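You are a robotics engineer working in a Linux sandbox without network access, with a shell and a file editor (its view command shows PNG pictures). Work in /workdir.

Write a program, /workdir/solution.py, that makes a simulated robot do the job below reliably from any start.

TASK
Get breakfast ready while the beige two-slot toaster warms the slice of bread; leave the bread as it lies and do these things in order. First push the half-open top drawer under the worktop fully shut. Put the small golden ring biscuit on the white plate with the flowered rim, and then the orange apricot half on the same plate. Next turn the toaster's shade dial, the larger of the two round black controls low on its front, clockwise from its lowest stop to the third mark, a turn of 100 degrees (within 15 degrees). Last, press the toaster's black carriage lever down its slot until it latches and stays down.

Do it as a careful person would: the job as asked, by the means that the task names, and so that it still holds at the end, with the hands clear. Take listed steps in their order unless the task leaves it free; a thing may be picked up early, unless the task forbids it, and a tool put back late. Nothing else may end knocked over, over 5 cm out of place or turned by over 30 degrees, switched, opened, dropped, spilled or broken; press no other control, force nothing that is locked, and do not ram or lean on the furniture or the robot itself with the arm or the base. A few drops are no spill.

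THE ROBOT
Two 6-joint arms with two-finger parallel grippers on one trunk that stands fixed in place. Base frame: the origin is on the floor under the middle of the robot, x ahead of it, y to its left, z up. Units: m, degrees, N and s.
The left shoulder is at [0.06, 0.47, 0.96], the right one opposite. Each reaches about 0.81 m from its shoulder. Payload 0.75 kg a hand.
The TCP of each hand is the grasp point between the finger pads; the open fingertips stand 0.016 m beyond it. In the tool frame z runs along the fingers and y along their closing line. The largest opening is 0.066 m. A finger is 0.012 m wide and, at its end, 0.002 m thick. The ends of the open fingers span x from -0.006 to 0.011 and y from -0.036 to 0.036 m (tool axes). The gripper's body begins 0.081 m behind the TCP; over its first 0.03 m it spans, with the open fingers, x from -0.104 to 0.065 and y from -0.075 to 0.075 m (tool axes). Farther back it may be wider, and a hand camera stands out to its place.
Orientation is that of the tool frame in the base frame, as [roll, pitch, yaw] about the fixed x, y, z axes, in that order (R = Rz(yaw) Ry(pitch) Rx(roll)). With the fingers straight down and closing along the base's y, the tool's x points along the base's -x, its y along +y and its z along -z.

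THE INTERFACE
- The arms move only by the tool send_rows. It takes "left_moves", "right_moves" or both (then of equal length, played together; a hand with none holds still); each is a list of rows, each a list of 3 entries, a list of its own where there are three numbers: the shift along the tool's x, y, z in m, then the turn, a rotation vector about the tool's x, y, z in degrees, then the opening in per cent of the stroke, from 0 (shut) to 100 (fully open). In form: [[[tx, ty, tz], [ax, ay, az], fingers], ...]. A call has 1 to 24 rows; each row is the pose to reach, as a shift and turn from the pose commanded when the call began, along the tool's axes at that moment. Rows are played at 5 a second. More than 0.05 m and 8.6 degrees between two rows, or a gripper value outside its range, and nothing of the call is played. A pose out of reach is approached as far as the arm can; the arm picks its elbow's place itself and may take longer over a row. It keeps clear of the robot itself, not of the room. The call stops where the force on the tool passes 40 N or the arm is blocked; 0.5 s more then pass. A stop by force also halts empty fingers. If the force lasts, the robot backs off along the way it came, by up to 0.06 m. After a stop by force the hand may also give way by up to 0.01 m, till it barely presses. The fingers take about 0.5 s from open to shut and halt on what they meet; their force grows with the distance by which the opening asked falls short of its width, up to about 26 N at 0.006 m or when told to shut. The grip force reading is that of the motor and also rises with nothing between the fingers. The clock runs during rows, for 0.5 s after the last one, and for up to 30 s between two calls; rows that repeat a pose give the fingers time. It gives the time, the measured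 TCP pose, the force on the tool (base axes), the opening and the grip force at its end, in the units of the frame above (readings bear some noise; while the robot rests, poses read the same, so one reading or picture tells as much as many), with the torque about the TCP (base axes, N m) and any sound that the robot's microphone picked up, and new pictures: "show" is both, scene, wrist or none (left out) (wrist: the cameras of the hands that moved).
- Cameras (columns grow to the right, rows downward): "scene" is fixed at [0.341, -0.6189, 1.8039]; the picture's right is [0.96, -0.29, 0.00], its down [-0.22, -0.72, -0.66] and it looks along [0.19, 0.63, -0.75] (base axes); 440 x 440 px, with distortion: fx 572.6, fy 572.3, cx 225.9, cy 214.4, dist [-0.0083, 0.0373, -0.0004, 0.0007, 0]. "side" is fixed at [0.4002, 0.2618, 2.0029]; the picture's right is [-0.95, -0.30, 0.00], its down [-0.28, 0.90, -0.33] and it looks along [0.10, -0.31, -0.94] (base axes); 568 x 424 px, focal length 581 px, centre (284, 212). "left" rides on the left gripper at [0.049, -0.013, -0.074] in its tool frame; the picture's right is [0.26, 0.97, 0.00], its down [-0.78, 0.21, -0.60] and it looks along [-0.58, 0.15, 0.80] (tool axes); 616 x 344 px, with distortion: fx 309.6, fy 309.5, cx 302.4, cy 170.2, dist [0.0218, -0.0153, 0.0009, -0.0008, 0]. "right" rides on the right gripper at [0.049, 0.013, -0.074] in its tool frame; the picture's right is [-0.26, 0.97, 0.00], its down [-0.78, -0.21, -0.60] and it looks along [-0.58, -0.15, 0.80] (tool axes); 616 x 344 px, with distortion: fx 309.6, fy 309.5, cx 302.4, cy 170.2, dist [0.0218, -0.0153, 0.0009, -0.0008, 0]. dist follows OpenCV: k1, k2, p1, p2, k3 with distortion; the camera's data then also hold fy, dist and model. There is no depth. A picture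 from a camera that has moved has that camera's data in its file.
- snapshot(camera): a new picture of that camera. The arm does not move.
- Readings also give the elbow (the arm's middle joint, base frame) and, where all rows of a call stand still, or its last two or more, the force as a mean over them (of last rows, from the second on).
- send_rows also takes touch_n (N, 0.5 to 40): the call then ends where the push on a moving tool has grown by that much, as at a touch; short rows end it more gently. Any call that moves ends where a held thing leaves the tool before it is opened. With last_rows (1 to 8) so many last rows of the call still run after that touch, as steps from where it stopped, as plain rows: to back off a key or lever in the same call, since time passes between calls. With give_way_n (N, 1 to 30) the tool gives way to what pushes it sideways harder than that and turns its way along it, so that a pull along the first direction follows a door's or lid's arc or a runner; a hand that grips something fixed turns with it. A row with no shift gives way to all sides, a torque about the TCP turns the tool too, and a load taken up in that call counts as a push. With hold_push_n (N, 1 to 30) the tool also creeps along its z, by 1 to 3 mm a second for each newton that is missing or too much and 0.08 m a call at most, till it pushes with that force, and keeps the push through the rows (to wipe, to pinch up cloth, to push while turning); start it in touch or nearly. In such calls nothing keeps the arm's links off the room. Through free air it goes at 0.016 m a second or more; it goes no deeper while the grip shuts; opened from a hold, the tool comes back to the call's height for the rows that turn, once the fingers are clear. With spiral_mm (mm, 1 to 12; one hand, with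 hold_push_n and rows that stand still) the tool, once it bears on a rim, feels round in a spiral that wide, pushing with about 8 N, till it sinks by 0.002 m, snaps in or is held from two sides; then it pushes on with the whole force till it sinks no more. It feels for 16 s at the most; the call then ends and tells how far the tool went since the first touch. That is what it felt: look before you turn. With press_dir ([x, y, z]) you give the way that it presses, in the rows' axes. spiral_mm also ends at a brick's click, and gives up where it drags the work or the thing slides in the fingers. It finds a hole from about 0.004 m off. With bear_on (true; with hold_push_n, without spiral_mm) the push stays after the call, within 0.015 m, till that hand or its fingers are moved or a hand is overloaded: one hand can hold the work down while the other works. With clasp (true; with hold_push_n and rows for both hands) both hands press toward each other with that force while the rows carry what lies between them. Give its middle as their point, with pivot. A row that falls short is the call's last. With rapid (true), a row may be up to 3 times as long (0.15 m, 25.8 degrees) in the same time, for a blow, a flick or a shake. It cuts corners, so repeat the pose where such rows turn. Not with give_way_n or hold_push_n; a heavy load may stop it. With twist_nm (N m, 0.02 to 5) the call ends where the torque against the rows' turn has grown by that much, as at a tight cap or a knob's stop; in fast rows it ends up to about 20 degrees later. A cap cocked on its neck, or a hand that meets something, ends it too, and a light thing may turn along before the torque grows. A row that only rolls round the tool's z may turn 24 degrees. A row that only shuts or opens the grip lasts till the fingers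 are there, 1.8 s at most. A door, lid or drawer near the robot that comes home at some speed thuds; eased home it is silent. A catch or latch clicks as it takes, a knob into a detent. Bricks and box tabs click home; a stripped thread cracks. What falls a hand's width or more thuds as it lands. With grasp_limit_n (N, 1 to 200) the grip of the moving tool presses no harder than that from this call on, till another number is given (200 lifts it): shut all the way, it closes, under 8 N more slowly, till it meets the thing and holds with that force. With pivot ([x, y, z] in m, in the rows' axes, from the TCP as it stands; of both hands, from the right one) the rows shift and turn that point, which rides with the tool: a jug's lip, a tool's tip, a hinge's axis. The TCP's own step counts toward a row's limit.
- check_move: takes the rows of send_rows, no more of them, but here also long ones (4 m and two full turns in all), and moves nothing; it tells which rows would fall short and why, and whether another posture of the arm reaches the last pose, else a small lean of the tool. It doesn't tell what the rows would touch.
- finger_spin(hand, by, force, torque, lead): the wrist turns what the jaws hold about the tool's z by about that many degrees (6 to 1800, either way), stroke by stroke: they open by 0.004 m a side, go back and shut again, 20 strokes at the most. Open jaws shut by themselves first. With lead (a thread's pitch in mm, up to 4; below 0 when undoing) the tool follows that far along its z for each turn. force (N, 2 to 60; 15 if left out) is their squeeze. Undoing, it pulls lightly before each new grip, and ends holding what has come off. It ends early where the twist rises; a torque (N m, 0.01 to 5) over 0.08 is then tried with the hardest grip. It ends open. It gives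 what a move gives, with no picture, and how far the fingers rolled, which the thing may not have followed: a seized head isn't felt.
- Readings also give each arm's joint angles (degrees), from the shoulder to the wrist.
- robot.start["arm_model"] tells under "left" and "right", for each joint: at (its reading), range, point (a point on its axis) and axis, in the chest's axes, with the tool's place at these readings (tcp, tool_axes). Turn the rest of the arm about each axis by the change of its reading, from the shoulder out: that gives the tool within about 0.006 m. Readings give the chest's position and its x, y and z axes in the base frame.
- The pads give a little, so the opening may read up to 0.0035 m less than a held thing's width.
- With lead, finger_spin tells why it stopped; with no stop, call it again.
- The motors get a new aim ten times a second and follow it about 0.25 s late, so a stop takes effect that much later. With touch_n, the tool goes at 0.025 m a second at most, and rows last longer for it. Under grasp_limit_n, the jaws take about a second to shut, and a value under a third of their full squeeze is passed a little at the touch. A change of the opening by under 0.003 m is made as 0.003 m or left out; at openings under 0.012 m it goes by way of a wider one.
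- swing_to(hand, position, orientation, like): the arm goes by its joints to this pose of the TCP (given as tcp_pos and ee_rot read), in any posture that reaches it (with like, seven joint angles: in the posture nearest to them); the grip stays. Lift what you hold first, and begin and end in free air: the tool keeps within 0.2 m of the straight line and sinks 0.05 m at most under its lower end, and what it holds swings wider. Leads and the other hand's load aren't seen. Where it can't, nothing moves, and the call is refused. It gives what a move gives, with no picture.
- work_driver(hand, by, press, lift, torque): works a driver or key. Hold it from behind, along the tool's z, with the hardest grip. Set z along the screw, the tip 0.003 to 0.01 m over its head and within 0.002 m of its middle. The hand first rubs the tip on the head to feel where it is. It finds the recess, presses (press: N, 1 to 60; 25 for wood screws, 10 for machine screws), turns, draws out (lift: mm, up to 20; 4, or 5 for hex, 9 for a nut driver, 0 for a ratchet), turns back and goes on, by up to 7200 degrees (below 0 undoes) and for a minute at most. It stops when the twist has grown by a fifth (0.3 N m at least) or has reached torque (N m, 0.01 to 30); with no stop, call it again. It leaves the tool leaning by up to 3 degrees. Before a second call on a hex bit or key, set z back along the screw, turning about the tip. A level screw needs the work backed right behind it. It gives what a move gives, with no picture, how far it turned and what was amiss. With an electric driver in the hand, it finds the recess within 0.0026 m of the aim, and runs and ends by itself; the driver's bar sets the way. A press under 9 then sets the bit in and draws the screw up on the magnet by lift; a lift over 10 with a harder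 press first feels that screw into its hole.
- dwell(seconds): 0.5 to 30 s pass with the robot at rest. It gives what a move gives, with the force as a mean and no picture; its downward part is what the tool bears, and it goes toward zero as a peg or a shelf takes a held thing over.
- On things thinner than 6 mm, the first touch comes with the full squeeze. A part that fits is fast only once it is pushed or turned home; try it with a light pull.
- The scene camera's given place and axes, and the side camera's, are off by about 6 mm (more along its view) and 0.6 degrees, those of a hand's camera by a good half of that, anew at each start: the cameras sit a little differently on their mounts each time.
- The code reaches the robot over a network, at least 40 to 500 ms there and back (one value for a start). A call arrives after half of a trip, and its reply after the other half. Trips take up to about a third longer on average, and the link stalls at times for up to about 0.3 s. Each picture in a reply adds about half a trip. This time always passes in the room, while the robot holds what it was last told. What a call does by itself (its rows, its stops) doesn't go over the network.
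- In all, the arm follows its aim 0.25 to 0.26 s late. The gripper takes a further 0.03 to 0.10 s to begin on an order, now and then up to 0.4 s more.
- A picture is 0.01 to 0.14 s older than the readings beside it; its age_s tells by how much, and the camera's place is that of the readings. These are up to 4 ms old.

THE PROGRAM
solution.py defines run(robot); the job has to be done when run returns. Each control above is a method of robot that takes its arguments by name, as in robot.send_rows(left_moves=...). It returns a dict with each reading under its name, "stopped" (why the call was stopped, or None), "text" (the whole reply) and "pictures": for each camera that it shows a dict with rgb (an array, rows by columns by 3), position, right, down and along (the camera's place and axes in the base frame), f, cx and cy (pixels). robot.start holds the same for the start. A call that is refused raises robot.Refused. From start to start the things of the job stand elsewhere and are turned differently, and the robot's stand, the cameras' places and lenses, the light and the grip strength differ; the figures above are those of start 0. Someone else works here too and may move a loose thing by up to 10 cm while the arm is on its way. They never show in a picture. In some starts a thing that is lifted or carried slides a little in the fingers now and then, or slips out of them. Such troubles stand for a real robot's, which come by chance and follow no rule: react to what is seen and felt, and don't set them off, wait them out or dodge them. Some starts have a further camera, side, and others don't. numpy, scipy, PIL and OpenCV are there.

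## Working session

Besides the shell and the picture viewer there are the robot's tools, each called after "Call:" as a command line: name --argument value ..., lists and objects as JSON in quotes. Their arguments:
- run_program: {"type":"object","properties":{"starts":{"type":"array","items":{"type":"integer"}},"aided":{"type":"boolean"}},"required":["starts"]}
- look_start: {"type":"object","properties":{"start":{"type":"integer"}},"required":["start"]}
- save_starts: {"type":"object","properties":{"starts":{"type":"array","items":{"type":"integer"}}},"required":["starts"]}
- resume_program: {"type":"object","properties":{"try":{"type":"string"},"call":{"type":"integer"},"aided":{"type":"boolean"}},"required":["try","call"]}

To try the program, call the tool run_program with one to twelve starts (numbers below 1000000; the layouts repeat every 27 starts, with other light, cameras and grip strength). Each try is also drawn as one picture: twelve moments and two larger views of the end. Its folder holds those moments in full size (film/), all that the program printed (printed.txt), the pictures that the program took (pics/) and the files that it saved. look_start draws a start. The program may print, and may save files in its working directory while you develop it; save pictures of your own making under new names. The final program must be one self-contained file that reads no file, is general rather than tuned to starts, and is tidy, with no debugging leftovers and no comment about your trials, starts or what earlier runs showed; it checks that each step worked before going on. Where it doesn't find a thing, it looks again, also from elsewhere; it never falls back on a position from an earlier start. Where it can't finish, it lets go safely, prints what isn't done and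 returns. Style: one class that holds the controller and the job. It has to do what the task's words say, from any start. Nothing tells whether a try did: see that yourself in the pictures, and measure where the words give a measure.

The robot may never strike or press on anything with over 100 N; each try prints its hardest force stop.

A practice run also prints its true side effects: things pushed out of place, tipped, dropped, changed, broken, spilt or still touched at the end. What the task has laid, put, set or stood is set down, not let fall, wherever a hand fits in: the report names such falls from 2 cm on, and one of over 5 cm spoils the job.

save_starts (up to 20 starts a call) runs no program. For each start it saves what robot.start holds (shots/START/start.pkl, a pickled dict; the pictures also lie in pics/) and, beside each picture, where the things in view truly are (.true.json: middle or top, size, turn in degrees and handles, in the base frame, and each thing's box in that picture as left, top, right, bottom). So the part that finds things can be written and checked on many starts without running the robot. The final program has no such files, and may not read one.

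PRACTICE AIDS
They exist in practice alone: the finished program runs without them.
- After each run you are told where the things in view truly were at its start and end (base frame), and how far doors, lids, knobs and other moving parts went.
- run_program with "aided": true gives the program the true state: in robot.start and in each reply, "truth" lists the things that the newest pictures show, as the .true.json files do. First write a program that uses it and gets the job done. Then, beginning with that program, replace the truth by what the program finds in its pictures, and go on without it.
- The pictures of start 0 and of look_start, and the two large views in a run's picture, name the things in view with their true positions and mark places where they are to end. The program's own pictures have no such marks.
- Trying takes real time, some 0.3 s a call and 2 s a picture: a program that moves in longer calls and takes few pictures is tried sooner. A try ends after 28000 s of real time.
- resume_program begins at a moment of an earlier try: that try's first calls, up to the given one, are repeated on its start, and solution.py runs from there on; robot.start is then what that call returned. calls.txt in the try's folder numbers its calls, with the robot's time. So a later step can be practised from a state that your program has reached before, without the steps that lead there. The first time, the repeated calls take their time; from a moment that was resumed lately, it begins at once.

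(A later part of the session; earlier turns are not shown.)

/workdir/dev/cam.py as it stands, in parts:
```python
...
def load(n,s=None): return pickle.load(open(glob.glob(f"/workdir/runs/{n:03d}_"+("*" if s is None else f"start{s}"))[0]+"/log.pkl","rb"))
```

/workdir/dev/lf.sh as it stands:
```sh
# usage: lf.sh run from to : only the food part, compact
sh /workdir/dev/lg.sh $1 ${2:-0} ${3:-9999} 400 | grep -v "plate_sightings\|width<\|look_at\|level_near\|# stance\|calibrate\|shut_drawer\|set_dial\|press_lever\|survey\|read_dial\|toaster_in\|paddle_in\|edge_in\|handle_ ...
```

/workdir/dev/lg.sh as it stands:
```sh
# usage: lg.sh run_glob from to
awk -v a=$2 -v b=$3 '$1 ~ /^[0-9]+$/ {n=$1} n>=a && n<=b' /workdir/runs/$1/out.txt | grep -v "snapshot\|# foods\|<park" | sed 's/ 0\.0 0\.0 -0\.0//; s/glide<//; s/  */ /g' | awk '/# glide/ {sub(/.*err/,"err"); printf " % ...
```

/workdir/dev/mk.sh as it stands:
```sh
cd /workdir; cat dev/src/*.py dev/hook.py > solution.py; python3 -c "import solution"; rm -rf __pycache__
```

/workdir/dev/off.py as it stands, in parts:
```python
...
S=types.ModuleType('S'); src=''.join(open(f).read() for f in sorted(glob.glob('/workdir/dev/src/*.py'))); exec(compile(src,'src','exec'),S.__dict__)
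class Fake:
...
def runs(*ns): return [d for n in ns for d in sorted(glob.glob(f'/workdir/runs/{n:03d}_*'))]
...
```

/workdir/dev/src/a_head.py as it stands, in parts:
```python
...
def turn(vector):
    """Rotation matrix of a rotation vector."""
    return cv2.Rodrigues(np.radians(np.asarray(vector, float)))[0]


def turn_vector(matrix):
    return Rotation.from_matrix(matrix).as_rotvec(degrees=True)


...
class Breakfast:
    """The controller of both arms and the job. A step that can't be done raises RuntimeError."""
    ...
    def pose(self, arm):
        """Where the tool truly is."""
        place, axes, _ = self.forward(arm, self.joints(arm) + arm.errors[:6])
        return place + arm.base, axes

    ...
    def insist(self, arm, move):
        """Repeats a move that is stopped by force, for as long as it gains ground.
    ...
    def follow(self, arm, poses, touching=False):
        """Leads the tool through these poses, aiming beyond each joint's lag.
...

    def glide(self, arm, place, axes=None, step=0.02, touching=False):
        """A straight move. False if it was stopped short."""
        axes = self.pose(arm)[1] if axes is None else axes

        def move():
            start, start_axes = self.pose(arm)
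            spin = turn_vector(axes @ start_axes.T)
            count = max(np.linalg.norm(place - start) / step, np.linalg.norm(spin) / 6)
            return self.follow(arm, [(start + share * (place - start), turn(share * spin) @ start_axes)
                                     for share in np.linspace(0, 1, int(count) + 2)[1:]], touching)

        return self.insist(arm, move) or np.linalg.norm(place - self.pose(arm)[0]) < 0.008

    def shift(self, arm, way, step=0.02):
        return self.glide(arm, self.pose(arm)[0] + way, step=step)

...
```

```bash
cd /workdir; python3 - <<'E'
p='dev/src/a_head.py'; s=open(p).read()
old=s[s.index('    def glide('):s.index('    def shift(')]
new='''    def glide(self, arm, place, axes=None, step=0.02, touching=False):
        """A straight move, which goes on along its line after a stop. False if it falls short."""
        start, start_axes = self.pose(arm)
        spin = np.zeros(3) if axes is None else turn_vector(axes @ start_axes.T)
        count = max(np.linalg.norm(place - start) / step, np.linalg.norm(spin) / 6)
        line = [(start + share * (place - start), turn(share * spin) @ start_axes)
                for share in np.linspace(0, 1, int(count) + 2)]

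        def move():
            nearest = np.argmin([np.linalg.norm(point - self.pose(arm)[0]) for point, _ in line])
            return self.follow(arm, line[nearest + 1:] or line[-1:], touching)

        return self.insist(arm, move) or np.linalg.norm(place - self.pose(arm)[0]) < 0.008

'''
s=s.replace(old,new)
open(p,'w').write(s)
E
cat > dev/t39.py <<'E'
from off import *
rows=[]
for d in runs(17,18,19,20):
    T=pickle.load(open(d+'/track.pkl','rb')); L=pickle.load(open(d+'/log.pkl','rb')); j=S.Breakfast(Fake(L))
    dirty={'left':False,'right':False}; k=0
    for i,h,touch,lags,q0,qg,q,aim,n in T:
        while k<=i:
            nm,kw,rep,_=L[k]; hh=kw.get('hand') or ('left' if 'left_moves' in kw else 'right' if 'right_moves' in kw else None)
            if hh and rep['stopped']: dirty[hh]=True
            elif hh and nm=='swing_to': dirty[hh]=False
            k+=1
        if touch or dirty[h]: continue
        rows.append((d[-11:],h,q-q0,q-aim,q,lags))
for jn in range(6):
    for sg in(1,-1):
        x=[(r[0]+r[1][0],r[3][jn],r[4][1],r[4][2],r[2][jn]) for r in rows if sg*r[2][jn]>1.5]
        if len(x)<5: continue
        v=np.array([a[1:] for a in x]); g=[a[0] for a in x]
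        within=np.concatenate([v[[k==gg for k in g],0]-v[[k==gg for k in g],0].mean() for gg in set(g)])
        A=np.c_[np.ones(len(v)),np.sin(np.radians(v[:,1]))-.6,np.log(abs(v[:,3]))-2]; c=np.linalg.lstsq(A,v[:,0],rcond=None)[0]
        print(jn,sg,len(v),'mean %.2f sd %.2f within %.2f'%(v[:,0].mean(),v[:,0].std(),within.std()),'fit',c.round(2),'res %.2f'%(v[:,0]-A@c).std())
E
cd dev; python3 t39.py
```

```text
Traceback (most recent call last):
  File "/workdir/dev/t39.py", line 4, in <module>
    T=pickle.load(open(d+'/track.pkl','rb')); L=pickle.load(open(d+'/log.pkl','rb')); j=S.Breakfast(Fake(L))
                  ~~~~^^^^^^^^^^^^^^^^^^^^^
FileNotFoundError: [Errno 2] No such file or directory: '/workdir/runs/017_start0/track.pkl'
```

```bash
cd /workdir/dev; sed -i 's/runs(17,18,19,20)/runs(18,19,20)/' t39.py; python3 t39.py
```

```text
0 1 129 mean -0.15 sd 0.07 within 0.07 fit [-0.15  0.05 -0.  ] res 0.07
0 -1 88 mean 0.15 sd 0.08 within 0.07 fit [ 0.15 -0.02 -0.02] res 0.08
1 1 137 mean 0.31 sd 0.21 within 0.19 fit [ 0.29  0.69 -0.04] res 0.18
1 -1 106 mean 2.64 sd 0.53 within 0.47 fit [ 2.7   0.52 -0.06] res 0.52
2 1 115 mean 0.12 sd 0.44 within 0.42 fit [ 0.26 -0.23 -0.31] res 0.36
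2 -1 193 mean 0.81 sd 0.56 within 0.52 fit [ 0.85 -0.91  0.17] res 0.53
3 1 99 mean -0.04 sd 0.25 within 0.23 fit [-0.05  0.17 -0.  ] res 0.25
3 -1 135 mean 0.24 sd 0.29 within 0.27 fit [0.26 0.21 0.03] res 0.29
4 1 177 mean -0.12 sd 0.36 within 0.34 fit [-0.12  0.53 -0.02] res 0.35
4 -1 89 mean 0.37 sd 0.29 within 0.26 fit [ 0.33 -0.02  0.1 ] res 0.28
5 1 128 mean -0.14 sd 0.29 within 0.27 fit [-0.16 -0.24  0.  ] res 0.29
5 -1 134 mean 0.19 sd 0.28 within 0.27 fit [ 0.2  -0.05 -0.02] res 0.28
```

```bash
cd /workdir; sh dev/mk.sh
```

```text
(no output)
```

Call:
run_program --starts '[5,6,7,8,9,10,11,12,13,14,15,16]' --aided true

```text
start 5: the program ran to its end; ended at 368 s after 332 calls; force stops 0; side effects: none; picture: runs/021_start5/film.png
truly, at the start (base frame, m): top right sink run drawer middle [0.732, -0.206, 0.778], slid to 0.09 (shut 0.0, open 0.475); ring biscuit middle [0.73, 0.248, 0.915], turned -174.0 degrees; floral plate middle [0.66, 0.1, 0.92], turned 90.0 degrees; apricot half middle [0.636, -0.072, 0.918], turned -55.0 degrees; toaster browning dial middle [0.692, -0.15, 0.948], turned to 0.0 degrees (shut 0.0, open 250.0); toaster lever middle [0.801, -0.12, 1.036], slid to -0.0 (shut 0.0, open 0.076); tongs middle [0.635, 0.506, 0.925], turned 90.0 degrees
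truly, at the end (base frame, m): top right sink run drawer middle [0.822, -0.206, 0.778], slid to 0.0 (shut 0.0, open 0.475); ring biscuit middle [0.658, 0.13, 0.92], turned -180.0 degrees; floral plate middle [0.66, 0.1, 0.92], turned 90.0 degrees; apricot half middle [0.651, 0.074, 0.923], turned -53.0 degrees; toaster browning dial middle [0.692, -0.15, 0.948], turned to 100.2 degrees (shut 0.0, open 250.0); toaster lever middle [0.801, -0.12, 0.961], slid to 0.0754 (shut 0.0, open 0.076); tongs middle [0.635, 0.506, 0.925], turned 90.0 degrees
truly, parts that move: top right sink run drawer slides from 0 (shut) to 475 (open) mm: 90 at the start, 0 to 90 on the way, 0 at the end; toaster browning dial turns from 0 (shut) to 250 (open) degrees: 0 at the start, 0 to 104.8 on the way, 100.2 at the end; toaster lever slides from 0 (shut) to 76 (open) mm: -0 at the start, -0 to 76 on the way, 75.4 at the end; right hot plate heat dial turns from 210 (shut) to 0 (open) degrees: 210 at the start, 210 to 210 on the way, 210 at the end; waffle iron switch slides from 0 (shut) to 14 (open) mm: -0 at the start, -0 to -0 on the way, -0 at the end; toaster cancel button slides from 0 (shut) to 2 (open) mm: -0 at the start, -0 to -0 on the way, -0 at the end; waffle iron lid turns from 0 (shut) to 102 (open) degrees: -0 at the start, -0 to -0 on the way, -0 at the end; blender speed dial turns from 0 (shut) to 120 (open) degrees: 0 at the start, 0 to 0 on the way, 0 at the end
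Breakfast is ready.

start 6: the program ran to its end; ended at 387 s after 315 calls; force stops 0; side effects: none; picture: runs/021_start6/film.png
truly, at the start (base frame, m): top right sink run drawer middle [0.732, -0.206, 0.778], slid to 0.09 (shut 0.0, open 0.475); ring biscuit middle [0.688, 0.323, 0.915], turned 119.0 degrees; floral plate middle [0.66, 0.1, 0.92], turned 90.0 degrees; apricot half middle [0.651, -0.134, 0.918], turned 144.0 degrees; toaster browning dial middle [0.692, -0.15, 0.948], turned to 0.0 degrees (shut 0.0, open 250.0); toaster lever middle [0.801, -0.12, 1.036], slid to -0.0 (shut 0.0, open 0.076); tongs middle [0.635, 0.506, 0.925], turned 90.0 degrees
truly, at the end (base frame, m): top right sink run drawer middle [0.822, -0.206, 0.778], slid to 0.0 (shut 0.0, open 0.475); ring biscuit middle [0.641, 0.126, 0.92], turned 102.0 degrees; floral plate middle [0.66, 0.1, 0.92], turned 90.0 degrees; apricot half middle [0.646, 0.075, 0.923], turned 157.0 degrees; toaster browning dial middle [0.691, -0.15, 0.948], turned to 100.1 degrees (shut 0.0, open 250.0); toaster lever middle [0.801, -0.12, 0.961], slid to 0.0754 (shut 0.0, open 0.076); tongs middle [0.635, 0.506, 0.925], turned 90.0 degrees
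truly, parts that move: top right sink run drawer slides from 0 (shut) to 475 (open) mm: 90 at the start, 0 to 90 on the way, 0 at the end; toaster browning dial turns from 0 (shut) to 250 (open) degrees: 0 at the start, 0 to 104.1 on the way, 100.1 at the end; toaster lever slides from 0 (shut) to 76 (open) mm: -0 at the start, -0 to 76 on the way, 75.4 at the end; right hot plate heat dial turns from 210 (shut) to 0 (open) degrees: 210 at the start, 210 to 210 on the way, 210 at the end; waffle iron switch slides from 0 (shut) to 14 (open) mm: -0 at the start, -0 to -0 on the way, -0 at the end; toaster cancel button slides from 0 (shut) to 2 (open) mm: -0 at the start, -0 to -0 on the way, -0 at the end; waffle iron lid turns from 0 (shut) to 102 (open) degrees: -0 at the start, -0 to -0 on the way, -0 at the end; blender speed dial turns from 0 (shut) to 120 (open) degrees: 0 at the start, 0 to 0 on the way, 0 at the end
Breakfast is ready.

start 7: the program ran to its end; ended at 350 s after 327 calls; force stops 3, the hardest at 40 N; side effects: none; picture: runs/021_start7/film.png
truly, at the start (base frame, m): top right sink run drawer middle [0.732, -0.206, 0.778], slid to 0.09 (shut 0.0, open 0.475); ring biscuit middle [0.675, 0.249, 0.915], turned 114.0 degrees; floral plate middle [0.66, 0.1, 0.92], turned 90.0 degrees; apricot half middle [0.614, -0.105, 0.918], turned -175.0 degrees; toaster browning dial middle [0.692, -0.15, 0.948], turned to 0.0 degrees (shut 0.0, open 250.0); toaster lever middle [0.801, -0.12, 1.036], slid to -0.0 (shut 0.0, open 0.076); tongs middle [0.635, 0.506, 0.925], turned 90.0 degrees
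truly, at the end (base frame, m): top right sink run drawer middle [0.822, -0.206, 0.778], slid to 0.0001 (shut 0.0, open 0.475); ring biscuit middle [0.632, 0.131, 0.92], turned 117.0 degrees; floral plate middle [0.66, 0.1, 0.92], turned 90.0 degrees; apricot half middle [0.637, 0.074, 0.923], turned -160.0 degrees; toaster browning dial middle [0.691, -0.15, 0.948], turned to 100.0 degrees (shut 0.0, open 250.0); toaster lever middle [0.801, -0.12, 0.961], slid to 0.0754 (shut 0.0, open 0.076); tongs middle [0.635, 0.506, 0.925], turned 90.0 degrees
truly, parts that move: top right sink run drawer slides from 0 (shut) to 475 (open) mm: 90 at the start, 0.1 to 90 on the way, 0.1 at the end; toaster browning dial turns from 0 (shut) to 250 (open) degrees: 0 at the start, 0 to 105.8 on the way, 100 at the end; toaster lever slides from 0 (shut) to 76 (open) mm: -0 at the start, -0 to 76 on the way, 75.4 at the end; right hot plate heat dial turns from 210 (shut) to 0 (open) degrees: 210 at the start, 210 to 210 on the way, 210 at the end; waffle iron switch slides from 0 (shut) to 14 (open) mm: -0 at the start, -0 to -0 on the way, -0 at the end; toaster cancel button slides from 0 (shut) to 2 (open) mm: -0 at the start, -0 to -0 on the way, -0 at the end; waffle iron lid turns from 0 (shut) to 102 (open) degrees: -0 at the start, -0 to -0 on the way, -0 at the end; blender speed dial turns from 0 (shut) to 120 (open) degrees: 0 at the start, 0 to 0 on the way, 0 at the end
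Breakfast is ready.

start 8: the program ran to its end; ended at 348 s after 283 calls; force stops 2, the hardest at 40 N; side effects: none; picture: runs/021_start8/film.png
truly, at the start (base frame, m): top right sink run drawer middle [0.732, -0.256, 0.778], slid to 0.09 (shut 0.0, open 0.475); ring biscuit middle [0.671, 0.229, 0.915], turned 20.0 degrees; floral plate middle [0.66, 0.05, 0.92], turned 90.0 degrees; apricot half middle [0.612, -0.096, 0.918], turned -159.0 degrees; toaster browning dial middle [0.692, -0.2, 0.948], turned to 0.0 degrees (shut 0.0, open 250.0); toaster lever middle [0.801, -0.17, 1.036], slid to -0.0 (shut 0.0, open 0.076); tongs middle [0.635, 0.456, 0.925], turned 90.0 degrees
truly, at the end (base frame, m): top right sink run drawer middle [0.822, -0.256, 0.778], slid to 0.0 (shut 0.0, open 0.475); ring biscuit middle [0.64, 0.082, 0.92], turned -6.0 degrees; floral plate middle [0.66, 0.05, 0.92], turned 90.0 degrees; apricot half middle [0.641, 0.026, 0.923], turned -154.0 degrees; toaster browning dial middle [0.692, -0.2, 0.948], turned to 100.2 degrees (shut 0.0, open 250.0); toaster lever middle [0.801, -0.17, 0.961], slid to 0.0754 (shut 0.0, open 0.076); tongs middle [0.635, 0.456, 0.925], turned 90.0 degrees
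truly, parts that move: top right sink run drawer slides from 0 (shut) to 475 (open) mm: 90 at the start, 0 to 90 on the way, 0 at the end; toaster browning dial turns from 0 (shut) to 250 (open) degrees: 0 at the start, 0 to 105.1 on the way, 100.2 at the end; toaster lever slides from 0 (shut) to 76 (open) mm: -0 at the start, -0 to 76 on the way, 75.4 at the end; right hot plate heat dial turns from 210 (shut) to 0 (open) degrees: 210 at the start, 210 to 210 on the way, 210 at the end; waffle iron switch slides from 0 (shut) to 14 (open) mm: -0 at the start, -0 to -0 on the way, -0 at the end; toaster cancel button slides from 0 (shut) to 2 (open) mm: -0 at the start, -0 to -0 on the way, -0 at the end; waffle iron lid turns from 0 (shut) to 102 (open) degrees: -0 at the start, -0 to -0 on the way, -0 at the end; blender speed dial turns from 0 (shut) to 120 (open) degrees: 0 at the start, 0 to 0 on the way, 0 at the end
Breakfast is ready.

start 9: the program ran to its end; ended at 345 s after 288 calls; force stops 2, the hardest at 40 N; side effects: none; picture: runs/021_start9/film.png
truly, at the start (base frame, m): top right sink run drawer middle [0.732, -0.206, 0.778], slid to 0.09 (shut 0.0, open 0.475); ring biscuit middle [0.601, 0.28, 0.915], turned 114.0 degrees; floral plate middle [0.66, 0.1, 0.92], turned 90.0 degrees; apricot half middle [0.599, -0.073, 0.918], turned 55.0 degrees; toaster browning dial middle [0.692, -0.15, 0.948], turned to 0.0 degrees (shut 0.0, open 250.0); toaster lever middle [0.801, -0.12, 1.036], slid to -0.0 (shut 0.0, open 0.076); tongs middle [0.635, 0.506, 0.925], turned 90.0 degrees
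truly, at the end (base frame, m): top right sink run drawer middle [0.822, -0.206, 0.778], slid to 0.0 (shut 0.0, open 0.475); ring biscuit middle [0.641, 0.129, 0.92], turned 103.0 degrees; floral plate middle [0.66, 0.1, 0.92], turned 90.0 degrees; apricot half middle [0.643, 0.073, 0.923], turned 55.0 degrees; toaster browning dial middle [0.692, -0.15, 0.948], turned to 99.9 degrees (shut 0.0, open 250.0); toaster lever middle [0.801, -0.12, 0.961], slid to 0.0754 (shut 0.0, open 0.076); tongs middle [0.635, 0.506, 0.925], turned 90.0 degrees
truly, parts that move: top right sink run drawer slides from 0 (shut) to 475 (open) mm: 90 at the start, 0 to 90 on the way, 0 at the end; toaster browning dial turns from 0 (shut) to 250 (open) degrees: 0 at the start, 0 to 102.4 on the way, 99.9 at the end; toaster lever slides from 0 (shut) to 76 (open) mm: -0 at the start, -0 to 76 on the way, 75.4 at the end; right hot plate heat dial turns from 210 (shut) to 0 (open) degrees: 210 at the start, 210 to 210 on the way, 210 at the end; waffle iron switch slides from 0 (shut) to 14 (open) mm: -0 at the start, -0 to -0 on the way, -0 at the end; waffle iron lid turns from 0 (shut) to 102 (open) degrees: -0 at the start, -0 to -0 on the way, -0 at the end; toaster cancel button slides from 0 (shut) to 2 (open) mm: -0 at the start, -0 to -0 on the way, -0 at the end; blender speed dial turns from 0 (shut) to 120 (open) degrees: 0 at the start, 0 to 0 on the way, 0 at the end
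Breakfast is ready.

start 10: the program ran to its end; ended at 470 s after 346 calls; force stops 0; side effects: none; picture: runs/021_start10/film.png
truly, at the start (base frame, m): top right sink run drawer middle [0.732, -0.206, 0.778], slid to 0.09 (shut 0.0, open 0.475); ring biscuit middle [0.646, 0.279, 0.915], turned -51.0 degrees; floral plate middle [0.66, 0.1, 0.92], turned 90.0 degrees; apricot half middle [0.607, -0.154, 0.918], turned 136.0 degrees; toaster browning dial middle [0.692, -0.15, 0.948], turned to 0.0 degrees (shut 0.0, open 250.0); toaster lever middle [0.801, -0.12, 1.036], slid to -0.0 (shut 0.0, open 0.076); tongs middle [0.635, 0.506, 0.925], turned 90.0 degrees
truly, at the end (base frame, m): top right sink run drawer middle [0.822, -0.206, 0.778], slid to 0.0001 (shut 0.0, open 0.475); ring biscuit middle [0.646, 0.127, 0.92], turned -59.0 degrees; floral plate middle [0.66, 0.1, 0.92], turned 90.0 degrees; apricot half middle [0.651, 0.075, 0.923], turned 136.0 degrees; toaster browning dial middle [0.692, -0.15, 0.948], turned to 99.9 degrees (shut 0.0, open 250.0); toaster lever middle [0.801, -0.12, 0.961], slid to 0.0754 (shut 0.0, open 0.076); tongs middle [0.635, 0.506, 0.925], turned 90.0 degrees
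truly, parts that move: top right sink run drawer slides from 0 (shut) to 475 (open) mm: 90 at the start, 0.1 to 90 on the way, 0.1 at the end; toaster browning dial turns from 0 (shut) to 250 (open) degrees: 0 at the start, 0 to 104.7 on the way, 99.9 at the end; toaster lever slides from 0 (shut) to 76 (open) mm: -0 at the start, -0 to 76 on the way, 75.4 at the end; right hot plate heat dial turns from 210 (shut) to 0 (open) degrees: 210 at the start, 210 to 210 on the way, 210 at the end; waffle iron switch slides from 0 (shut) to 14 (open) mm: -0 at the start, -0 to -0 on the way, -0 at the end; toaster cancel button slides from 0 (shut) to 2 (open) mm: -0 at the start, -0 to -0 on the way, -0 at the end; waffle iron lid turns from 0 (shut) to 102 (open) degrees: -0 at the start, -0 to -0 on the way, -0 at the end; blender speed dial turns from 0 (shut) to 120 (open) degrees: 0 at the start, 0 to 0 on the way, 0 at the end
Breakfast is ready.

start 11: the program ran to its end; ended at 420 s after 335 calls; force stops 2, the hardest at 40 N; side effects: none; picture: runs/021_start11/film.png
truly, at the start (base frame, m): top right sink run drawer middle [0.732, -0.206, 0.778], slid to 0.09 (shut 0.0, open 0.475); ring biscuit middle [0.723, 0.308, 0.915], turned 15.0 degrees; floral plate middle [0.66, 0.1, 0.92], turned 90.0 degrees; apricot half middle [0.622, -0.087, 0.918], turned -62.0 degrees; toaster browning dial middle [0.692, -0.15, 0.948], turned to 0.0 degrees (shut 0.0, open 250.0); toaster lever middle [0.801, -0.12, 1.036], slid to -0.0 (shut 0.0, open 0.076); tongs middle [0.635, 0.506, 0.925], turned 90.0 degrees
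truly, at the end (base frame, m): top right sink run drawer middle [0.822, -0.206, 0.778], slid to 0.0 (shut 0.0, open 0.475); ring biscuit middle [0.651, 0.129, 0.92], turned 0.0 degrees; floral plate middle [0.66, 0.1, 0.92], turned 90.0 degrees; apricot half middle [0.65, 0.071, 0.923], turned -53.0 degrees; toaster browning dial middle [0.692, -0.15, 0.948], turned to 100.0 degrees (shut 0.0, open 250.0); toaster lever middle [0.801, -0.12, 0.961], slid to 0.0754 (shut 0.0, open 0.076); tongs middle [0.635, 0.506, 0.925], turned 90.0 degrees
truly, parts that move: top right sink run drawer slides from 0 (shut) to 475 (open) mm: 90 at the start, 0 to 90 on the way, 0 at the end; toaster browning dial turns from 0 (shut) to 250 (open) degrees: 0 at the start, 0 to 104.6 on the way, 100 at the end; toaster lever slides from 0 (shut) to 76 (open) mm: -0 at the start, -0 to 76 on the way, 75.4 at the end; right hot plate heat dial turns from 210 (shut) to 0 (open) degrees: 210 at the start, 210 to 210 on the way, 210 at the end; waffle iron switch slides from 0 (shut) to 14 (open) mm: -0 at the start, -0 to -0 on the way, -0 at the end; waffle iron lid turns from 0 (shut) to 102 (open) degrees: -0 at the start, -0 to -0 on the way, -0 at the end; toaster cancel button slides from 0 (shut) to 2 (open) mm: -0 at the start, -0 to -0 on the way, -0 at the end; blender speed dial turns from 0 (shut) to 120 (open) degrees: 0 at the start, 0 to 0 on the way, 0 at the end
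Breakfast is ready.

start 12: the program ran to its end; ended at 374 s after 333 calls; force stops 0; side effects: apricot half was let fall 2 cm into its place; picture: runs/021_start12/film.png
truly, at the start (base frame, m): top right sink run drawer middle [0.732, -0.206, 0.778], slid to 0.09 (shut 0.0, open 0.475); ring biscuit middle [0.613, 0.279, 0.915], turned 37.0 degrees; floral plate middle [0.66, 0.1, 0.92], turned 90.0 degrees; apricot half middle [0.613, -0.124, 0.918], turned 56.0 degrees; toaster browning dial middle [0.692, -0.15, 0.948], turned to 0.0 degrees (shut 0.0, open 250.0); toaster lever middle [0.801, -0.12, 1.036], slid to -0.0 (shut 0.0, open 0.076); tongs middle [0.635, 0.506, 0.925], turned 90.0 degrees
truly, at the end (base frame, m): top right sink run drawer middle [0.822, -0.206, 0.778], slid to 0.0 (shut 0.0, open 0.475); ring biscuit middle [0.643, 0.13, 0.92], turned 26.0 degrees; floral plate middle [0.66, 0.1, 0.92], turned 90.0 degrees; apricot half middle [0.649, 0.077, 0.923], turned 38.0 degrees; toaster browning dial middle [0.691, -0.15, 0.948], turned to 100.2 degrees (shut 0.0, open 250.0); toaster lever middle [0.801, -0.12, 0.961], slid to 0.0754 (shut 0.0, open 0.076); tongs middle [0.635, 0.506, 0.925], turned 90.0 degrees
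truly, parts that move: top right sink run drawer slides from 0 (shut) to 475 (open) mm: 90 at the start, 0 to 90 on the way, 0 at the end; toaster browning dial turns from 0 (shut) to 250 (open) degrees: 0 at the start, 0 to 105.5 on the way, 100.2 at the end; toaster lever slides from 0 (shut) to 76 (open) mm: -0 at the start, -0 to 76 on the way, 75.4 at the end; right hot plate heat dial turns from 210 (shut) to 0 (open) degrees: 210 at the start, 210 to 210 on the way, 210 at the end; waffle iron switch slides from 0 (shut) to 14 (open) mm: -0 at the start, -0 to -0 on the way, -0 at the end; toaster cancel button slides from 0 (shut) to 2 (open) mm: -0 at the start, -0 to -0 on the way, -0 at the end; waffle iron lid turns from 0 (shut) to 102 (open) degrees: -0 at the start, -0 to -0 on the way, -0 at the end; blender speed dial turns from 0 (shut) to 120 (open) degrees: 0 at the start, 0 to 0 on the way, 0 at the end
Breakfast is ready.

start 13: the program ran to its end; ended at 466 s after 396 calls; force stops 3, the hardest at 40 N; side effects: none; picture: runs/021_start13/film.png
truly, at the start (base frame, m): top right sink run drawer middle [0.732, -0.206, 0.778], slid to 0.09 (shut 0.0, open 0.475); ring biscuit middle [0.724, 0.292, 0.915], turned 80.0 degrees; floral plate middle [0.66, 0.1, 0.92], turned 90.0 degrees; apricot half middle [0.656, -0.108, 0.918], turned 137.0 degrees; toaster browning dial middle [0.692, -0.15, 0.948], turned to 0.0 degrees (shut 0.0, open 250.0); toaster lever middle [0.801, -0.12, 1.036], slid to -0.0 (shut 0.0, open 0.076); tongs middle [0.635, 0.506, 0.925], turned 90.0 degrees
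truly, at the end (base frame, m): top right sink run drawer middle [0.822, -0.206, 0.778], slid to 0.0 (shut 0.0, open 0.475); ring biscuit middle [0.65, 0.127, 0.92], turned 61.0 degrees; floral plate middle [0.66, 0.1, 0.92], turned 90.0 degrees; apricot half middle [0.648, 0.071, 0.923], turned 165.0 degrees; toaster browning dial middle [0.692, -0.149, 0.948], turned to 99.9 degrees (shut 0.0, open 250.0); toaster lever middle [0.801, -0.12, 0.961], slid to 0.0754 (shut 0.0, open 0.076); tongs middle [0.635, 0.506, 0.925], turned 90.0 degrees
truly, parts that move: top right sink run drawer slides from 0 (shut) to 475 (open) mm: 90 at the start, 0 to 90 on the way, 0 at the end; toaster browning dial turns from 0 (shut) to 250 (open) degrees: 0 at the start, 0 to 107.9 on the way, 99.9 at the end; toaster lever slides from 0 (shut) to 76 (open) mm: -0 at the start, -0 to 76 on the way, 75.4 at the end; right hot plate heat dial turns from 210 (shut) to 0 (open) degrees: 210 at the start, 210 to 210 on the way, 210 at the end; waffle iron switch slides from 0 (shut) to 14 (open) mm: -0 at the start, -0 to -0 on the way, -0 at the end; waffle iron lid turns from 0 (shut) to 102 (open) degrees: -0 at the start, -0 to -0 on the way, -0 at the end; toaster cancel button slides from 0 (shut) to 2 (open) mm: -0 at the start, -0 to -0 on the way, -0 at the end; blender speed dial turns from 0 (shut) to 120 (open) degrees: 0 at the start, 0 to 0 on the way, 0 at the end
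Breakfast is ready.

start 14: the program ran to its end; ended at 324 s after 283 calls; force stops 0; side effects: none; picture: runs/021_start14/film.png
truly, at the start (base frame, m): top right sink run drawer middle [0.732, -0.206, 0.778], slid to 0.09 (shut 0.0, open 0.475); ring biscuit middle [0.606, 0.32, 0.915], turned 127.0 degrees; floral plate middle [0.66, 0.1, 0.92], turned 90.0 degrees; apricot half middle [0.602, -0.093, 0.918], turned 31.0 degrees; toaster browning dial middle [0.692, -0.15, 0.948], turned to 0.0 degrees (shut 0.0, open 250.0); toaster lever middle [0.801, -0.12, 1.036], slid to -0.0 (shut 0.0, open 0.076); tongs middle [0.635, 0.506, 0.925], turned 90.0 degrees
truly, at the end (base frame, m): top right sink run drawer middle [0.822, -0.206, 0.778], slid to 0.0 (shut 0.0, open 0.475); ring biscuit middle [0.639, 0.126, 0.92], turned 119.0 degrees; floral plate middle [0.66, 0.1, 0.92], turned 90.0 degrees; apricot half middle [0.669, 0.067, 0.923], turned 36.0 degrees; toaster browning dial middle [0.692, -0.15, 0.948], turned to 99.9 degrees (shut 0.0, open 250.0); toaster lever middle [0.801, -0.12, 0.961], slid to 0.0754 (shut 0.0, open 0.076); tongs middle [0.635, 0.506, 0.925], turned 90.0 degrees
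truly, parts that move: top right sink run drawer slides from 0 (shut) to 475 (open) mm: 90 at the start, 0 to 90 on the way, 0 at the end; toaster browning dial turns from 0 (shut) to 250 (open) degrees: 0 at the start, 0 to 104.7 on the way, 99.9 at the end; toaster lever slides from 0 (shut) to 76 (open) mm: -0 at the start, -0 to 76 on the way, 75.4 at the end; right hot plate heat dial turns from 210 (shut) to 0 (open) degrees: 210 at the start, 210 to 210 on the way, 210 at the end; waffle iron switch slides from 0 (shut) to 14 (open) mm: -0 at the start, -0 to -0 on the way, -0 at the end; waffle iron lid turns from 0 (shut) to 102 (open) degrees: -0 at the start, -0 to -0 on the way, -0 at the end; toaster cancel button slides from 0 (shut) to 2 (open) mm: -0 at the start, -0 to -0 on the way, -0 at the end; blender speed dial turns from 0 (shut) to 120 (open) degrees: 0 at the start, 0 to 0 on the way, 0 at the end
Breakfast is ready.

start 15: the program ran to its end; ended at 383 s after 280 calls; force stops 0; side effects: none; picture: runs/021_start15/film.png
truly, at the start (base frame, m): top right sink run drawer middle [0.732, -0.206, 0.778], slid to 0.09 (shut 0.0, open 0.475); ring biscuit middle [0.635, 0.269, 0.915], turned 160.0 degrees; floral plate middle [0.66, 0.1, 0.92], turned 90.0 degrees; apricot half middle [0.613, -0.057, 0.918], turned -93.0 degrees; toaster browning dial middle [0.692, -0.15, 0.948], turned to 0.0 degrees (shut 0.0, open 250.0); toaster lever middle [0.801, -0.12, 1.036], slid to -0.0 (shut 0.0, open 0.076); tongs middle [0.635, 0.506, 0.925], turned 90.0 degrees
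truly, at the end (base frame, m): top right sink run drawer middle [0.822, -0.206, 0.778], slid to 0.0001 (shut 0.0, open 0.475); ring biscuit middle [0.643, 0.127, 0.92], turned 148.0 degrees; floral plate middle [0.66, 0.1, 0.92], turned 90.0 degrees; apricot half middle [0.61, -0.053, 0.918], turned -91.0 degrees; toaster browning dial middle [0.692, -0.15, 0.948], turned to 0.0 degrees (shut 0.0, open 250.0); toaster lever middle [0.801, -0.12, 1.036], slid to -0.0 (shut 0.0, open 0.076); tongs middle [0.635, 0.506, 0.925], turned 90.0 degrees
truly, parts that move: top right sink run drawer slides from 0 (shut) to 475 (open) mm: 90 at the start, 0.1 to 90 on the way, 0.1 at the end; toaster browning dial turns from 0 (shut) to 250 (open) degrees: 0 at the start, 0 to 0 on the way, 0 at the end; toaster lever slides from 0 (shut) to 76 (open) mm: -0 at the start, -0 to -0 on the way, -0 at the end; right hot plate heat dial turns from 210 (shut) to 0 (open) degrees: 210 at the start, 210 to 210 on the way, 210 at the end; waffle iron switch slides from 0 (shut) to 14 (open) mm: -0 at the start, -0 to -0 on the way, -0 at the end; toaster cancel button slides from 0 (shut) to 2 (open) mm: -0 at the start, -0 to -0 on the way, -0 at the end; waffle iron lid turns from 0 (shut) to 102 (open) degrees: -0 at the start, -0 to -0 on the way, -0 at the end; blender speed dial turns from 0 (shut) to 120 (open) degrees: 0 at the start, 0 to 0 on the way, 0 at the end
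Stopped: the apricot half did not get onto the plate. Not done: the apricot onto the plate, setting the dial, pressing the lever.

start 16: the program ran to its end; ended at 412 s after 372 calls; force stops 3, the hardest at 40 N; side effects: none; picture: runs/021_start16/film.png
truly, at the start (base frame, m): top right sink run drawer middle [0.732, -0.206, 0.778], slid to 0.09 (shut 0.0, open 0.475); ring biscuit middle [0.709, 0.264, 0.915], turned -180.0 degrees; floral plate middle [0.66, 0.1, 0.92], turned 90.0 degrees; apricot half middle [0.6, -0.112, 0.918], turned -50.0 degrees; toaster browning dial middle [0.692, -0.15, 0.948], turned to 0.0 degrees (shut 0.0, open 250.0); toaster lever middle [0.801, -0.12, 1.036], slid to -0.0 (shut 0.0, open 0.076); tongs middle [0.635, 0.506, 0.925], turned 90.0 degrees
truly, at the end (base frame, m): top right sink run drawer middle [0.822, -0.206, 0.778], slid to 0.0001 (shut 0.0, open 0.475); ring biscuit middle [0.653, 0.128, 0.92], turned -178.0 degrees; floral plate middle [0.66, 0.1, 0.92], turned 90.0 degrees; apricot half middle [0.673, 0.065, 0.923], turned -53.0 degrees; toaster browning dial middle [0.692, -0.149, 0.948], turned to 100.1 degrees (shut 0.0, open 250.0); toaster lever middle [0.802, -0.119, 0.961], slid to 0.0754 (shut 0.0, open 0.076); tongs middle [0.635, 0.506, 0.925], turned 90.0 degrees
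truly, parts that move: top right sink run drawer slides from 0 (shut) to 475 (open) mm: 90 at the start, 0.1 to 90 on the way, 0.1 at the end; toaster browning dial turns from 0 (shut) to 250 (open) degrees: 0 at the start, 0 to 103.9 on the way, 100.1 at the end; toaster lever slides from 0 (shut) to 76 (open) mm: -0 at the start, -0 to 75.8 on the way, 75.4 at the end; right hot plate heat dial turns from 210 (shut) to 0 (open) degrees: 210 at the start, 210 to 210 on the way, 210 at the end; waffle iron switch slides from 0 (shut) to 14 (open) mm: -0 at the start, -0 to -0 on the way, -0 at the end; waffle iron lid turns from 0 (shut) to 102 (open) degrees: -0 at the start, -0 to -0 on the way, -0 at the end; toaster cancel button slides from 0 (shut) to 2 (open) mm: -0 at the start, -0 to -0 on the way, -0 at the end; blender speed dial turns from 0 (shut) to 120 (open) degrees: 0 at the start, 0 to 0 on the way, 0 at the end
Breakfast is ready.
```

```bash
cd /workdir; sed -n '/overview \[ 0.6/,$p' runs/021_start15/out.txt | grep -v "snapshot\|# foods \[\]\|plate_sightings\|<park\|width<" | sed 's/ 0\.000[0-9] 0\.0 -0\.0//; s/  */ /g' | cut -c1-170 | head -48
```

```text
 # overview [ 0.6287 -0.0486 0.9185]
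 # stance {place=[ 0.615 -0.0375 0.9253] gap=0.0094 h-22 t57}
133 l swing<look_at<sight_plate [ 552. 196.5 1078.4] tilt 23.6 F [-18. 10. -9.] w 0.066 0.1
 # sight_plate [0.6569 0.1 0.931 ]
136 l swing<look_at<sight_food [496.7 -18.9 989.5] tilt 26.7 F [-18. 20. -6.] w 0.066 0.0
139 l glide<look_at<sight_food [ 554.2 33.3 1017.9] tilt 29.8 F [ 0. -2. -0.] w 0.066 0.0
 # glide True goal [ 583. 9.2 1015.7] err [-28.4 24.8 3. ]
 # level_near 0.9085
 # foods [{kind=ring biscuit place=[ 0.6164 -0.06 0.9135]}]
 # foods [{kind=ring biscuit place=[ 0.6134 -0.0621 0.9135]}]
 # sight_food None
 # glide True goal [ 497. 89.4 1058.8] err [ 0.2 -0.9 -2. ]
 # foods [{kind=apricot half place=[ 0.6287 -0.0486 0.9185]} {kind=ring biscuit place=[0.6609 0.1399 0.915 ]}]
 # overview [ 0.6287 -0.0486 0.9185]
 # stance {place=[ 0.615 -0.0375 0.9253] gap=0.0094 h-22 t57}
147 l swing<look_at<sight_plate [ 552. 196.9 1077.1] tilt 23.7 F [-17. 10. -8.] w 0.066 0.1
 # sight_plate [0.6569 0.1 0.931 ]
150 l swing<look_at<sight_food [498. -19.3 988.7] tilt 26.6 F [-19. 22. -6.] w 0.066 0.0
153 l glide<look_at<sight_food [ 556.4 34.4 1011.2] tilt 29.3 F [-8. 5. -7.] w 0.066 0.0
 # glide True goal [ 583. 9.2 1015.7] err [-27. 25.2 -4. ]
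 # level_near 0.9095
 # foods [{kind=ring biscuit place=[ 0.6156 -0.0594 0.9145]}]
 # foods [{kind=ring biscuit place=[ 0.6127 -0.0611 0.9145]}]
 # sight_food None
 # glide True goal [ 498.4 89.6 1052.2] err [ 0.8 -0.4 -1.4]
 # foods [{kind=apricot half place=[ 0.6287 -0.0486 0.9185]} {kind=ring biscuit place=[0.6611 0.14 0.915 ]}]
 # overview [ 0.6287 -0.0486 0.9185]
 # stance {place=[ 0.615 -0.0375 0.9253] gap=0.0102 h-22 t57}
161 l swing<look_at<sight_plate [ 554.1 196.5 1078.4] tilt 23.5 F [-19. 10. -8.] w 0.066 0.1
 # sight_plate [0.6559 0.101 0.931 ]
164 l swing<look_at<sight_food [496.1 -20.6 990.9] tilt 26.7 F [-18. 21. -7.] w 0.066 0.2
167 l glide<look_at<sight_food [552.8 35.5 994.6] tilt 27.5 F [ 27. -24. 6.] w 0.066 0.0
 # glide True goal [ 580.1 11.2 1015.7] err [-27.5 24.3 -20.9]
 # level_near 0.9095
 # foods [{kind=ring biscuit place=[ 0.6156 -0.0595 0.9145]}]
 # foods [{kind=ring biscuit place=[ 0.6131 -0.061 0.9145]}]
 # sight_food None
 # glide True goal [ 494.8 91. 1035.1] err [-0.4 -0.4 -0.7]
 # foods [{kind=apricot half place=[ 0.6287 -0.0486 0.9185]} {kind=ring biscuit place=[0.661 0.1399 0.915 ]}]
 # overview [ 0.6287 -0.0486 0.9185]
 # stance {place=[ 0.615 -0.0375 0.9253] gap=0.0094 h-22 t57}
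175 l swing<look_at<sight_plate [ 551.6 196.4 1078.3] tilt 23.5 F [-18. 9. -8.] w 0.066 0.1
 # sight_plate [0.6559 0.101 0.931 ]
178 l swing<look_at<sight_food [496.7 -19. 988.8] tilt 26.3 F [-18. 22. -7.] w 0.066 0.0
181 l glide<look_at<sight_food [554.3 34.4 994.1] tilt 27.5 F [-2. 1. -8.] w 0.066 0.0
 # glide True goal [ 582. 10.2 1015.7] err [-27.9 24.6 -21.8]
 # level_near 0.909
 # foods [{kind=ring biscuit place=[ 0.6161 -0.0596 0.914 ]}]
```

```bash
cd /workdir; sh dev/lf.sh 021_start12 150 | tail -22; for s in 13 16 10; do echo == $s; grep "# pick\|# carry\|# overview\|# sight_food\|STOP" runs/021_start$s/out.txt | cut -c1-60 | sed 's/  */ /g' | tr '\n' ';'; echo; done
```

```text
160 r fingers<let_go [606.4 -61.2 929.7] t35.4 F [15. 12. 2.] w 0.0313 3.9 apri[607 -60 919]/0
161 r fingers<let_go [606.9 -61.5 929.4] t35.5 F [21. 17. 3.] w 0.0451 0.1 apri[607 -60 918]/0
162 r shift<let_go [601.5 -65.8 972. ] t35.4 F [-1. -0. -9.] w 0.0451 0.1 apri[607 -60 918]/0 err [-1. -0.3 -0.2] err [ 0.7 -1.5 3. ]
 # overview [ 0.6108 -0.0488 0.9185]
 # sight_plate [0.6642 0.101 0.931 ]
 # sight_food [ 0.6128 -0.0628 0.908 ]
 # plate_stance {place=[0.657 0.0711 0.9319] gap=0.0069 h-44 t45}
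181 l pick [570.5 -44.6 959.3] t50.4 F [-8. 12. 1.] w 0.0659 0.0 apri[607 -60 918]/0 err [-1.5 -0.5 -0.3]
184 l pick [608.9 -59.3 931. ] t66.7 F [-16. 18. 6.] w 0.0659 0.2 apri[607 -60 918]/0 err [-0.4 0.5 -3. ]
185 l pick [609.3 -60.5 925.8] t67.7 F [ 2. -5. 8.] w 0.0659 0.0 apri[607 -60 918]/0 err [0.7 0. 6.5]
186 l fingers<pick [609.8 -61.1 926. ] t67.7 F [-8. 12. -1.] w 0.0659 0.0 apri[607 -60 918]/0
187 l fingers<pick [610.3 -60.9 927.5] t67.9 F [ 9. -14. -2.] w 0.0372 2.9 apri[607 -62 921]/0
 # pick True
189 l carry [610.4 -59.8 955.1] t67.5 F [ 0. 3. -8.] w 0.0372 3.0 apri[606 -60 948]/0 err [-0.2 1.2 -5.7]
191 l carry [656.9 70.7 963.9] t45.2 F [-14. 8. -0.] w 0.0372 3.0 apri[650 73 957]/22 err [-0. -0.6 0.1]
 # carry True
195 l put [657.1 70.6 952.5] t45.6 F [15. -9. 2.] w 0.0372 2.3 apri[651 73 946]/22 err [ 0.7 -0.4 7. ]
196 l fingers<let_go [658. 70.9 953.2] t45.6 F [-10. 6. -5.] w 0.0372 2.7 apri[651 73 946]/22
197 l fingers<let_go [658.3 70.6 954.7] t45.8 F [-7. 3. -4.] w 0.0512 0.0 apri[649 77 923]/0
198 l shift<let_go [654.4 76.9 994.7] t45.7 F [-1. 0. -8.] w 0.0512 0.1 err [ 1.1 1. -2.4] err [-3.6 0.3 -5.6]
 # overview [0.6539 0.0942 0.9185]

== 13
 # overview [0.7193 0.2555 0.915 ]; # sight_food [0.7232 0.2921 0.91 ]; # pick True; # carry True; # overview [0.6499 0.0996 0.915 ]; # overview [ 0.6576 -0.1358 0.9185]; # sight_food [ 0.6548 -0.1113 0.9115]; # pick False; # overview [ 0.6577 -0.1358 0.9185];157 r glide<look_at<sight_food [ 591.6 -114.6 1004.4] tilt 2; # sight_food [ 0.6568 -0.1105 0.9095]; # pick False; # overview [ 0.6577 -0.1358 0.9185];178 r glide<look_at<sight_food [ 592.6 -114.5 1005.2] tilt 2; # sight_food [ 0.6549 -0.1113 0.9115]; # pick False; # overview [ 0.6577 -0.1358 0.9185];199 r glide<look_at<sight_food [ 587.4 -109.1 1003.1] tilt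 2; # sight_food [ 0.6567 -0.1107 0.9095]; # pick False; # overview [ 0.6577 -0.1358 0.9185]; # sight_food [ 0.6586 -0.11 0.9075]; # pick True; # carry True; # overview [ 0.5986 -0.1041 0.9185]; # sight_food [ 0.5998 -0.0742 0.909 ]; # pick True; # carry True; # overview [0.6488 0.0438 0.9185];
== 16
 # overview [0.6859 0.2642 0.915 ]; # sight_food [0.7144 0.2669 0.908 ]; # pick True;119 l glide<carry [704.7 243. 959.4] tilt 35.5 F [-2. 0. ; # carry True;125 l glide<put [653.4 133.2 945.7] tilt 34.2 F [-13. 7. ;127 l glide<put [653.8 133.3 939.1] tilt 34.7 F [-0. -1. -0.; # overview [0.6321 0.1267 0.915 ]; # overview [ 0.5747 -0.1055 0.9185]; # sight_food [ 0.6055 -0.1085 0.9075]; # sight_food [ 0.6029 -0.1101 0.909 ]; # pick True; # carry True; # overview [ 0.5774 -0.0551 0.9185]; # sight_food [ 0.6082 -0.0576 0.9075]; # pick True; # carry True; # overview [0.6503 0.0647 0.9185];245 r width<fingers<set_dial [ 680.1 -150.7 941.8] tilt 57.;
== 10
 # overview [0.6453 0.2801 0.915 ]; # sight_food [0.6461 0.2808 0.911 ]; # pick True; # carry True; # overview [0.6475 0.1325 0.915 ]; # overview [ 0.6038 -0.1538 0.9185]; # sight_food [ 0.6116 -0.1548 0.9065]; # pick True; # carry True; # overview [ 0.5977 -0.0653 0.9185]; # sight_food [ 0.6032 -0.0638 0.9115];188 l fingers<pick [604.7 -64.4 941. ] tilt 61.4 F [ 15. -17; # pick False; # overview [ 0.5933 -0.0618 0.9185]; # sight_food [ 0.5986 -0.0595 0.9115]; # pick True; # carry True; # overview [0.6507 0.0797 0.9185];
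```

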